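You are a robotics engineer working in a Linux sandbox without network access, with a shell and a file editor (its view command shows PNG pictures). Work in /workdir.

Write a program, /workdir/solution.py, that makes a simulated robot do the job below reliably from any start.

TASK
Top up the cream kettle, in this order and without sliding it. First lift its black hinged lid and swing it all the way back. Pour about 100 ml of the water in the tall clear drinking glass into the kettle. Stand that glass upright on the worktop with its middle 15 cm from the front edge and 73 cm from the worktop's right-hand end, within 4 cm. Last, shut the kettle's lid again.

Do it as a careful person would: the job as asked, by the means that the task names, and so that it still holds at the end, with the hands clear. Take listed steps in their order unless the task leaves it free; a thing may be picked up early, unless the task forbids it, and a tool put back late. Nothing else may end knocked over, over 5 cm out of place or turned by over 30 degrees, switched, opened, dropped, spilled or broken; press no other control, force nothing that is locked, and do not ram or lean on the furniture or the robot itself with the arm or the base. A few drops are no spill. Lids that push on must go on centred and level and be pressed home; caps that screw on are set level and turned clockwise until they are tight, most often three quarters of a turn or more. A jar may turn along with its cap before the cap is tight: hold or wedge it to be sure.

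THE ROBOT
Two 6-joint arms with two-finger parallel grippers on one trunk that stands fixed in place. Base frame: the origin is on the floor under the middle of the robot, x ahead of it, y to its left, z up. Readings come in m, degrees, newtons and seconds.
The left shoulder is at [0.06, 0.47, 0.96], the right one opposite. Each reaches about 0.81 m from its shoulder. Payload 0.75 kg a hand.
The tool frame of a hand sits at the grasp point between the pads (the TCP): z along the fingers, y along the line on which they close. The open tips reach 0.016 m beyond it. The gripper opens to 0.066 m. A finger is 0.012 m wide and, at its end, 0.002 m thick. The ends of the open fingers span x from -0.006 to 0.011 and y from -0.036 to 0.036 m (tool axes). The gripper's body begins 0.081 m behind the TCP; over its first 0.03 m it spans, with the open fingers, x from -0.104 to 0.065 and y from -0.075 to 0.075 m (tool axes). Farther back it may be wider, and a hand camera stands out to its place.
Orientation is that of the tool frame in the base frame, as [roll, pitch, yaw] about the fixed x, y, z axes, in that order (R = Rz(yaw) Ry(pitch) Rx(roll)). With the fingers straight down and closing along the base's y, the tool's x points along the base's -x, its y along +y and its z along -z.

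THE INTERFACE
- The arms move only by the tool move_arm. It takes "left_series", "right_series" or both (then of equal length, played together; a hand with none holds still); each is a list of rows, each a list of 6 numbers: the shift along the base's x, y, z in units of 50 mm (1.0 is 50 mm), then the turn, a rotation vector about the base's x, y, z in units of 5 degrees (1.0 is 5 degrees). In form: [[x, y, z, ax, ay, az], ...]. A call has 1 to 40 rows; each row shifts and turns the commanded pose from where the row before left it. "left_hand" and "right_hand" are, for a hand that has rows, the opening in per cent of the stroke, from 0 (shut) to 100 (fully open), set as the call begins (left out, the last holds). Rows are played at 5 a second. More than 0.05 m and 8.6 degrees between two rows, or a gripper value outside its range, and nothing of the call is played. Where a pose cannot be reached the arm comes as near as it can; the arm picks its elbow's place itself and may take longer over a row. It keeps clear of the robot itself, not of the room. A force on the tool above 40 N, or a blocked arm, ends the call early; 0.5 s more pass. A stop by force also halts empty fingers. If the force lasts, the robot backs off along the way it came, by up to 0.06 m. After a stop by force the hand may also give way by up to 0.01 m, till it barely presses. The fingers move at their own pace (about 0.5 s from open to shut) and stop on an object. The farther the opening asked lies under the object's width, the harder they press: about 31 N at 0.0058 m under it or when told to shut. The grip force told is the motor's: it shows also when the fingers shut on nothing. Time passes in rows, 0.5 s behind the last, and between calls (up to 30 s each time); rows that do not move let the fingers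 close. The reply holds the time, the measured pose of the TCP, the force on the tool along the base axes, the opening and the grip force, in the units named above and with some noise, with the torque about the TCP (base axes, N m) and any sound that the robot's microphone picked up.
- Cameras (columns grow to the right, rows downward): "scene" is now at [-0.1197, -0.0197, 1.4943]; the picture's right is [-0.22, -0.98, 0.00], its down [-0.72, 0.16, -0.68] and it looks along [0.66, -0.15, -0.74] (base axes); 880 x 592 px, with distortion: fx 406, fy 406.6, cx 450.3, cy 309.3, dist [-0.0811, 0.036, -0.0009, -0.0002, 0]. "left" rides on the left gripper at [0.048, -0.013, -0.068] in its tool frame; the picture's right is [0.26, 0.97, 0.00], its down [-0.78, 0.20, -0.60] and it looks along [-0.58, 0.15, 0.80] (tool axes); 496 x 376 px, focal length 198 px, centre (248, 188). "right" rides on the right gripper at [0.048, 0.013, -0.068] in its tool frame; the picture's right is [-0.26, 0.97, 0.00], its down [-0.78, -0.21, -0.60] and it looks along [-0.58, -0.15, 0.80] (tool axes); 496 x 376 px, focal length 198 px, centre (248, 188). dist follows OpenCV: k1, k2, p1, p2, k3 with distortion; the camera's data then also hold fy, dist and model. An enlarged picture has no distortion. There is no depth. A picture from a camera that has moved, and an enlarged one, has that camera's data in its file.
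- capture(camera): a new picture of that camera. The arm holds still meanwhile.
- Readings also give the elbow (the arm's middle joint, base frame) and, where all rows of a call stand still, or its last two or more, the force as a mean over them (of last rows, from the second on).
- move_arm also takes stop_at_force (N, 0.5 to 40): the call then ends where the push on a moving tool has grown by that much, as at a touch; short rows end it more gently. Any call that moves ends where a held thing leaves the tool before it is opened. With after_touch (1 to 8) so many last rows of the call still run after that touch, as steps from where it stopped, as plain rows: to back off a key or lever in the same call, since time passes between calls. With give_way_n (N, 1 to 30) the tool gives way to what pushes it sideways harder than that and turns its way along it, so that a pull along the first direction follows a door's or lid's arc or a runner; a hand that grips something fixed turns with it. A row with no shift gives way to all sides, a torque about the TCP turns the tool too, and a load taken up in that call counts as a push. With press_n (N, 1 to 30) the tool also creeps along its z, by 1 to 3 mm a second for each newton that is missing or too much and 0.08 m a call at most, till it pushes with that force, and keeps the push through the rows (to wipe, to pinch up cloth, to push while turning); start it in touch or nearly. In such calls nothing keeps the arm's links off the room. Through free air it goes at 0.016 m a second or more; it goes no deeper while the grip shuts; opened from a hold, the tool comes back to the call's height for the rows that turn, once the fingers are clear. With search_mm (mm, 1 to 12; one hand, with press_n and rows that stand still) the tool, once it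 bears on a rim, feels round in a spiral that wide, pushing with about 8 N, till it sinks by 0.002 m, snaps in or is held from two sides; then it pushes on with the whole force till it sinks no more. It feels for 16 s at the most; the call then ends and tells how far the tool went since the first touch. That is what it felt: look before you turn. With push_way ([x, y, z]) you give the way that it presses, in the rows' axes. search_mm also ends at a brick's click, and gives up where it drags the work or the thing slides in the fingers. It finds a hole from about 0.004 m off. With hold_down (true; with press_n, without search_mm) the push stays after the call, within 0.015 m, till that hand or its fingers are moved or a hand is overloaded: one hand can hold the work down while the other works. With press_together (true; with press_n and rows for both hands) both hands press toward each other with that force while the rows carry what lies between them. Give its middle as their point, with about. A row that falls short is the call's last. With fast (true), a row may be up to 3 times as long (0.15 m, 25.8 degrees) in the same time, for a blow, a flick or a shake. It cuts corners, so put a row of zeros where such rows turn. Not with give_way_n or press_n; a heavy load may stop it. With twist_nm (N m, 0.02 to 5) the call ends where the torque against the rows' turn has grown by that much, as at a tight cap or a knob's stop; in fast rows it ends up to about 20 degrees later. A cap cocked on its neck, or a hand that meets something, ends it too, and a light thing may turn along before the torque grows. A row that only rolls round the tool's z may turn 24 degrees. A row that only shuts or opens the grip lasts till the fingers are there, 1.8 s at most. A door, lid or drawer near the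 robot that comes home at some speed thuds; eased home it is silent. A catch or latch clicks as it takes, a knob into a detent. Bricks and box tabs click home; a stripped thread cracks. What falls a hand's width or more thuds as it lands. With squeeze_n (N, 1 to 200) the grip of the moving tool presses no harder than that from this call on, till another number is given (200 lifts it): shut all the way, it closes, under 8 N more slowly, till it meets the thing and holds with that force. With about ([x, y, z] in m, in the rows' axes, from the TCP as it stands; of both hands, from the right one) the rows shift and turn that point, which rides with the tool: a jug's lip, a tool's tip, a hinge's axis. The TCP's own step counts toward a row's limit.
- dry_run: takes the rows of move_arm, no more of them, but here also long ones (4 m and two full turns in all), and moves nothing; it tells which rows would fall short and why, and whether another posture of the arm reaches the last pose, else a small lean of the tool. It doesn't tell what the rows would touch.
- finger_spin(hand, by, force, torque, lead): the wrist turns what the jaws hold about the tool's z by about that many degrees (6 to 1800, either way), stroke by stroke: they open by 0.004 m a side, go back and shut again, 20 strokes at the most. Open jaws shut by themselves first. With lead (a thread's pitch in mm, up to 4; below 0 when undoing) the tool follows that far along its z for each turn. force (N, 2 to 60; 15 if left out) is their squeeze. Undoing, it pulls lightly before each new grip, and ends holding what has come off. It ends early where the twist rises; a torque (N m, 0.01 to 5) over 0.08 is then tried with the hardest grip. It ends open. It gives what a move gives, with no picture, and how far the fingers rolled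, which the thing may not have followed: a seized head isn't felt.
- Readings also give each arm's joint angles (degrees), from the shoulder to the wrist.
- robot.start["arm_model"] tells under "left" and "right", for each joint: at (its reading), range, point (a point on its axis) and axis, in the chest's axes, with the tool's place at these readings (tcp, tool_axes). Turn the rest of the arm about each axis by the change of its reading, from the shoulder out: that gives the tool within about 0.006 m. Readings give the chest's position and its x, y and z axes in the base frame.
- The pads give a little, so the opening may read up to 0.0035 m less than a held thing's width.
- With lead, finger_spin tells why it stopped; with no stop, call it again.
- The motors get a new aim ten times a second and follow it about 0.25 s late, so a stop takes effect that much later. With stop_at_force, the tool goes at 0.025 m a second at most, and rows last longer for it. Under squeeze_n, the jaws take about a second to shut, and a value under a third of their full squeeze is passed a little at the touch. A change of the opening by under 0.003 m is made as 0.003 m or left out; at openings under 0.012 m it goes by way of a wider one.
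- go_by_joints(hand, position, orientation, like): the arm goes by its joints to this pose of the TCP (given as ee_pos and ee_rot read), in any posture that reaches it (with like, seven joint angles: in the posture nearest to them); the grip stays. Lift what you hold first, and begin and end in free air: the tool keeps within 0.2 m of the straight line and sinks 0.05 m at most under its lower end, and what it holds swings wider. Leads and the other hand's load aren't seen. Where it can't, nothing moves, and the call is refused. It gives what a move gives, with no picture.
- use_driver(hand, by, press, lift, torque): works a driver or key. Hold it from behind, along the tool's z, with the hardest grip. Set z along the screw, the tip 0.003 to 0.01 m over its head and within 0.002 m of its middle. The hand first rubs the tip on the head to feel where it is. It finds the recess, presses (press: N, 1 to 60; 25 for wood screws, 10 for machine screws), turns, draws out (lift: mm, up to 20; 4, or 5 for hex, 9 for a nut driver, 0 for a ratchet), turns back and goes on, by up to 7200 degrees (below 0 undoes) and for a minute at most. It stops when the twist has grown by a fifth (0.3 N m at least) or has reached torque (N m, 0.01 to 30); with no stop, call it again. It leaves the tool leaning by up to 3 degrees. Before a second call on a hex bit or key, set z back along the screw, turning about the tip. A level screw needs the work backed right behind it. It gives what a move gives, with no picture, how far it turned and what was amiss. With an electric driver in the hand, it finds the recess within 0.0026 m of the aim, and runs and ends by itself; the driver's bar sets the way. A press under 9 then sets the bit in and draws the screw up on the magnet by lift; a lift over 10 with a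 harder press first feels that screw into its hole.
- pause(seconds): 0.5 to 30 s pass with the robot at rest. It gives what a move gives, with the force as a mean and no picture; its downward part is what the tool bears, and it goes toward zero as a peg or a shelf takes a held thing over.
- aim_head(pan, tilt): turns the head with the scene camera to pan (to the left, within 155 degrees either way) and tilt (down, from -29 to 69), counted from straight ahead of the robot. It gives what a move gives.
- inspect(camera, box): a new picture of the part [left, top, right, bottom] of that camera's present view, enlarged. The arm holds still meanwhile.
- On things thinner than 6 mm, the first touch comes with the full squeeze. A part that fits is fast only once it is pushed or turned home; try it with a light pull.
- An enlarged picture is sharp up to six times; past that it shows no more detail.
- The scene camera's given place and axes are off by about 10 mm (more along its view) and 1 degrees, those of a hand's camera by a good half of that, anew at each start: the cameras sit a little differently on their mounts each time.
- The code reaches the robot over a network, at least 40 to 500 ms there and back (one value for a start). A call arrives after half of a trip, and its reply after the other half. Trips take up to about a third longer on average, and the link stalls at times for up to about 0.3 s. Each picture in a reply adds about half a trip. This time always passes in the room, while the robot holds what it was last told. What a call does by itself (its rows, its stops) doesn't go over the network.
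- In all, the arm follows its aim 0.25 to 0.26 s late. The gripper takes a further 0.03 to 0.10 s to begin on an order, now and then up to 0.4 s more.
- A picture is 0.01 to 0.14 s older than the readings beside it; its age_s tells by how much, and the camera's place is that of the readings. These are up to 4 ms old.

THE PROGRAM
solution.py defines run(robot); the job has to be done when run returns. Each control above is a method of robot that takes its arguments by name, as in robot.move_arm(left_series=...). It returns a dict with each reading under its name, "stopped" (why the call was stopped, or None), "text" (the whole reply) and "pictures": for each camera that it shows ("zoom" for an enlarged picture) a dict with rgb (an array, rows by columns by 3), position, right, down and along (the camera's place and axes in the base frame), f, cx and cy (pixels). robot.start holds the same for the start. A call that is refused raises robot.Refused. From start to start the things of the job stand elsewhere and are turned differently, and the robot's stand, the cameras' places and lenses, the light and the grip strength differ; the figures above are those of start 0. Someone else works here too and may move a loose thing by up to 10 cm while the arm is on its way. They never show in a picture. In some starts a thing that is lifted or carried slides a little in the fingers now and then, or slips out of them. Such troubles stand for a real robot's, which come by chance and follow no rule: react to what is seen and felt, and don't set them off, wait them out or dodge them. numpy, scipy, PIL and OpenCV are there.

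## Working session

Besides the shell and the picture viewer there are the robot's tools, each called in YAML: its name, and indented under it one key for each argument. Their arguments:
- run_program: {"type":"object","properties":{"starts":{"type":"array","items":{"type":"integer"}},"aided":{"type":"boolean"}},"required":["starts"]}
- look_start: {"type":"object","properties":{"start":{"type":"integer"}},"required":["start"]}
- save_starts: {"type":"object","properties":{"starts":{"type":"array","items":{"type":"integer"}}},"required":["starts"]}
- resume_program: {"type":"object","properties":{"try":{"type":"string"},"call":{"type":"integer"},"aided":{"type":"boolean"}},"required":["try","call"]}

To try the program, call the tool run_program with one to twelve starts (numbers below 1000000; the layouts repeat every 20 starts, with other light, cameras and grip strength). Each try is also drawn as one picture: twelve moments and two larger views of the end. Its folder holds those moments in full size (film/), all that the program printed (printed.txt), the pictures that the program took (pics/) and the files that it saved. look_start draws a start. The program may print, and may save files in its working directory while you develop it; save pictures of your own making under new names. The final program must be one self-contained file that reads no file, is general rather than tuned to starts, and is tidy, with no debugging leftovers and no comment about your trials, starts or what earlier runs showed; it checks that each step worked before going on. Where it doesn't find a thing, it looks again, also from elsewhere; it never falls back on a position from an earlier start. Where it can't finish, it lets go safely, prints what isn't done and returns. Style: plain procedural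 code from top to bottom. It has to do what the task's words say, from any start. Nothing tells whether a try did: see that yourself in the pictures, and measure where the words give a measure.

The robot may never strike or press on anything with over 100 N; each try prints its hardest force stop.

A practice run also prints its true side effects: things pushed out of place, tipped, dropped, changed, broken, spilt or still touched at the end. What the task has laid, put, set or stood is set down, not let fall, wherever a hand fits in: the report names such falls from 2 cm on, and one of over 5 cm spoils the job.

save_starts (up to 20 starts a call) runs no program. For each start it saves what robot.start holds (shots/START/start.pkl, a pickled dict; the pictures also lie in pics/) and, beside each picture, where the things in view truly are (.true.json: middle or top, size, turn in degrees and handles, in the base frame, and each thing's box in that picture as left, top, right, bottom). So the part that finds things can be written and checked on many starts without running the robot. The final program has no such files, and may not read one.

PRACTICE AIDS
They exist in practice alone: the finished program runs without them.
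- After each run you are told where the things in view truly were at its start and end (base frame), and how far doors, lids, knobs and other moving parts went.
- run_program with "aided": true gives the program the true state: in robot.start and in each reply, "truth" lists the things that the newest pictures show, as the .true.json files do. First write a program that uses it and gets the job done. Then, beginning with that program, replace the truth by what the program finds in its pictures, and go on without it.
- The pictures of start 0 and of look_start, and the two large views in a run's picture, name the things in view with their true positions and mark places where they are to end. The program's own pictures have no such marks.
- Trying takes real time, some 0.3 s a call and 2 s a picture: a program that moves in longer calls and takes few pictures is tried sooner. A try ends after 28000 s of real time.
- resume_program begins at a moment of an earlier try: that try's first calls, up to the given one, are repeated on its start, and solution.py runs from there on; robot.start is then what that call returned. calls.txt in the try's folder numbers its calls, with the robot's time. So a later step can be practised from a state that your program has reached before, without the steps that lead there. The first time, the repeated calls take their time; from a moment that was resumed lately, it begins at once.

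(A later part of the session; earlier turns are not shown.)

View /workdir/pics/end047.png

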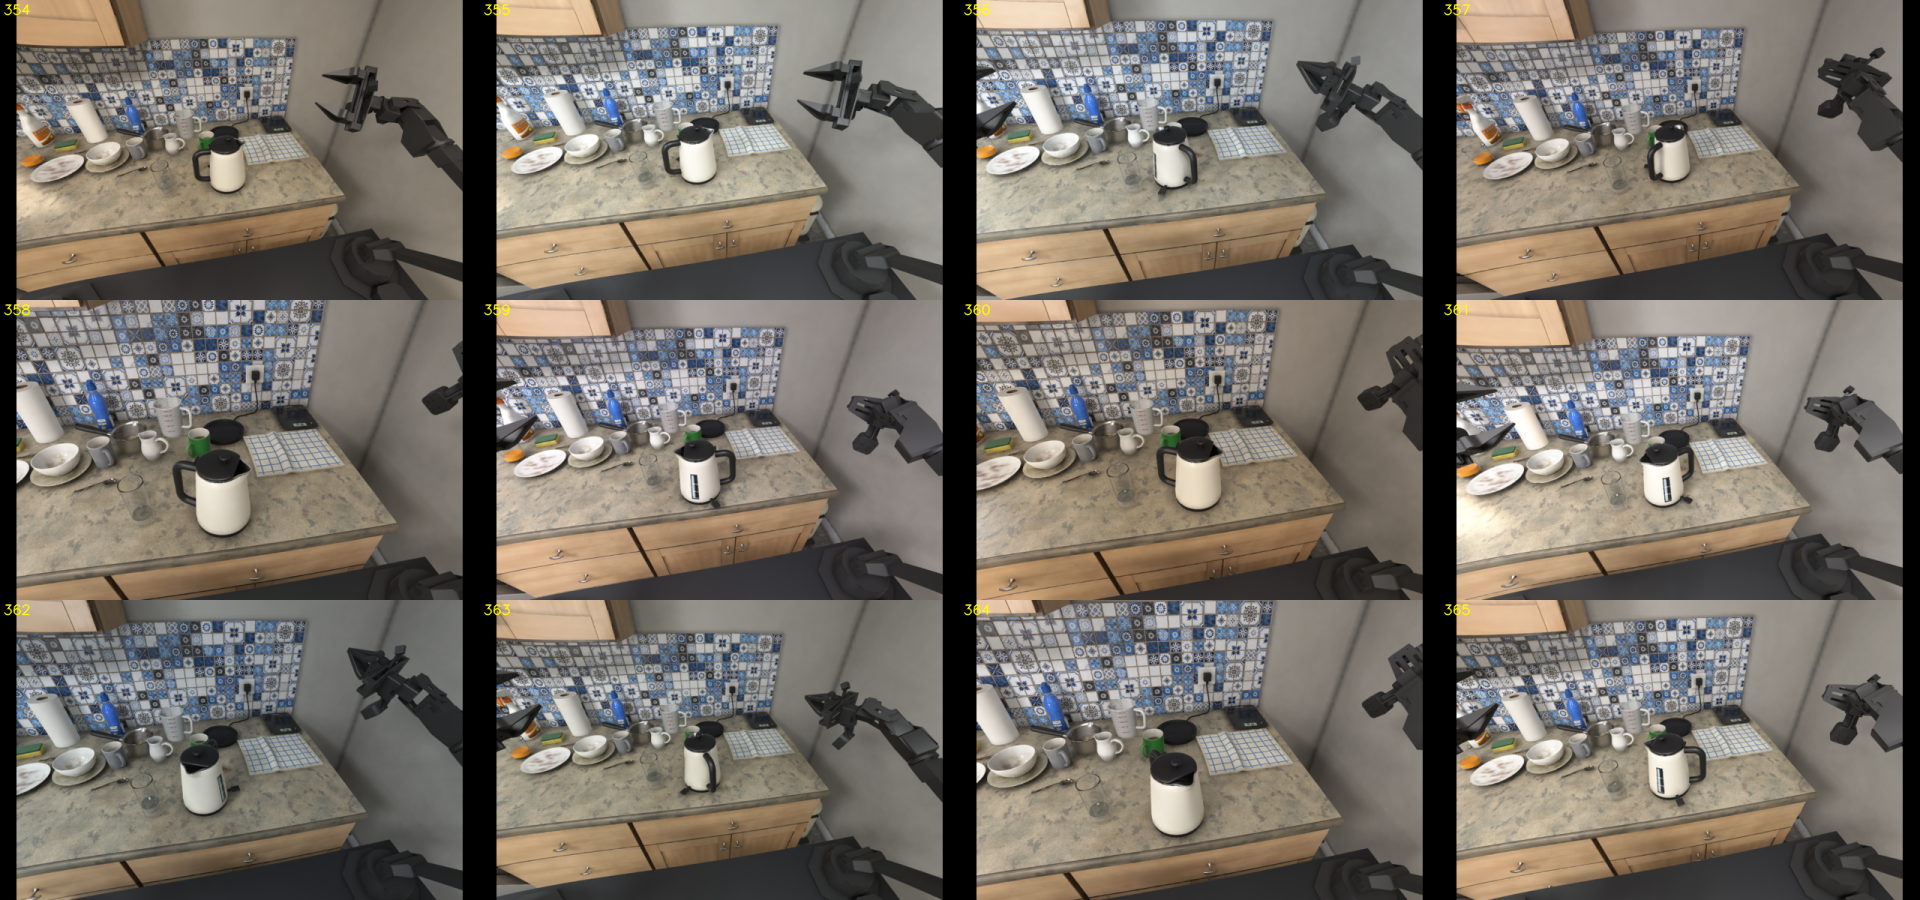

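View /workdir/pics/end048.png

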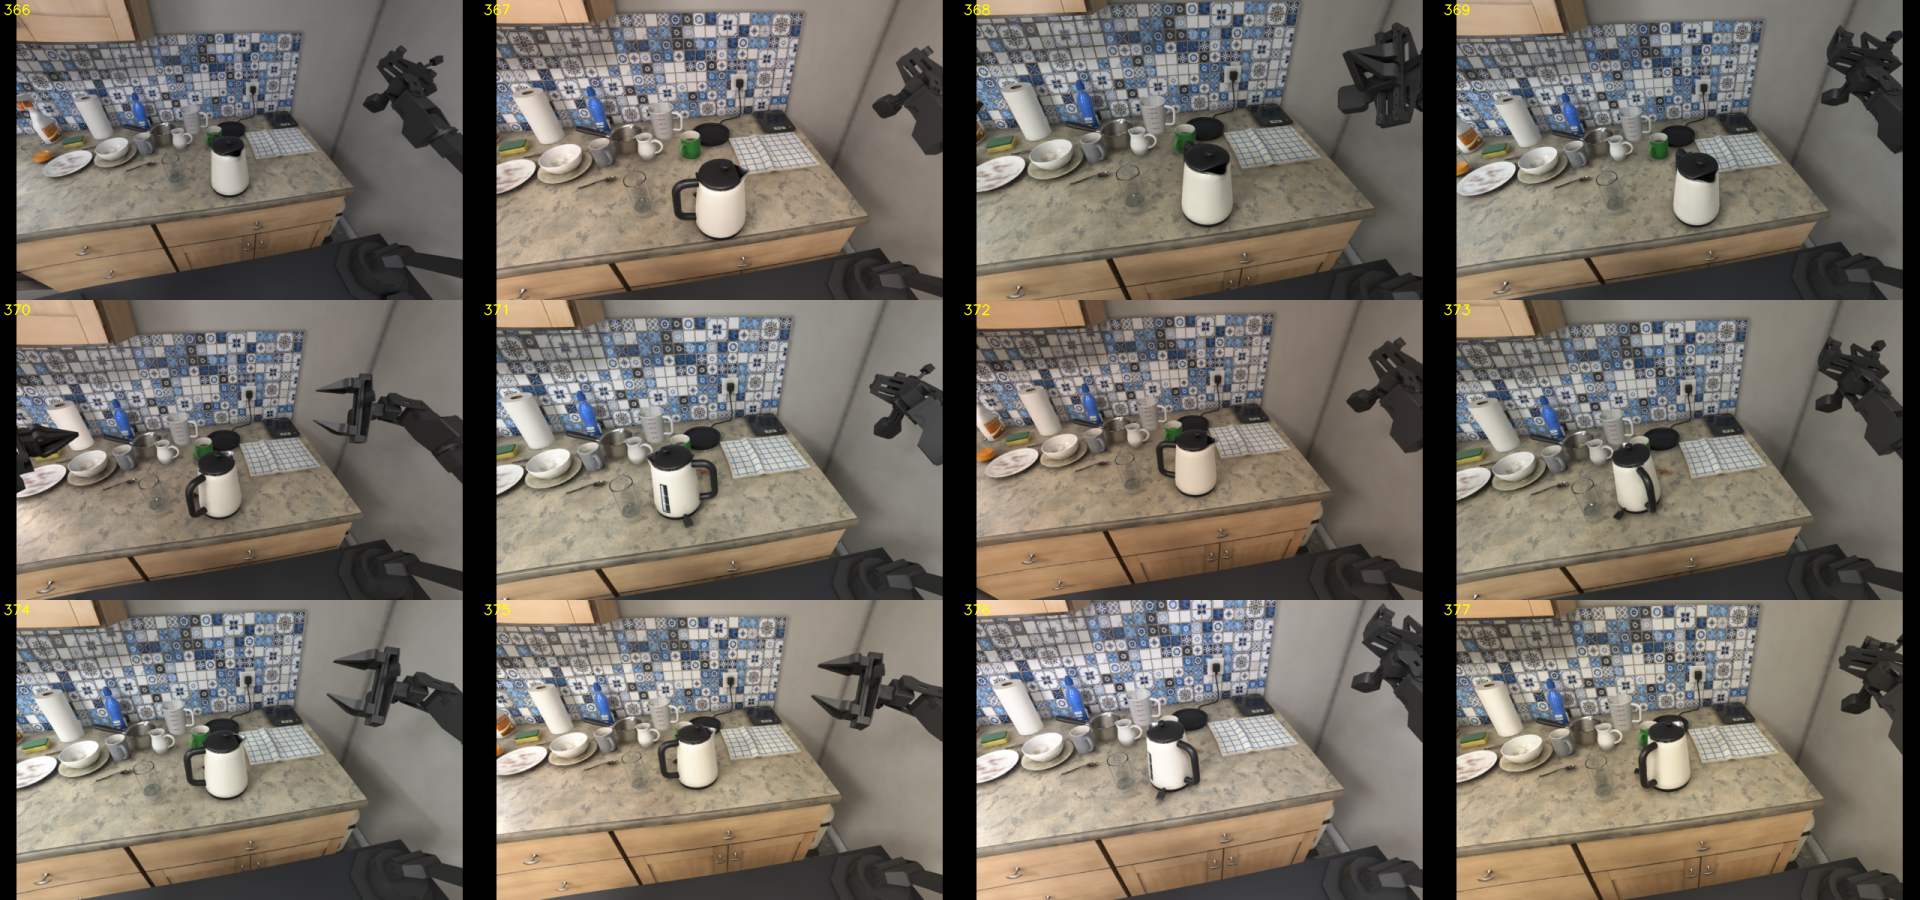

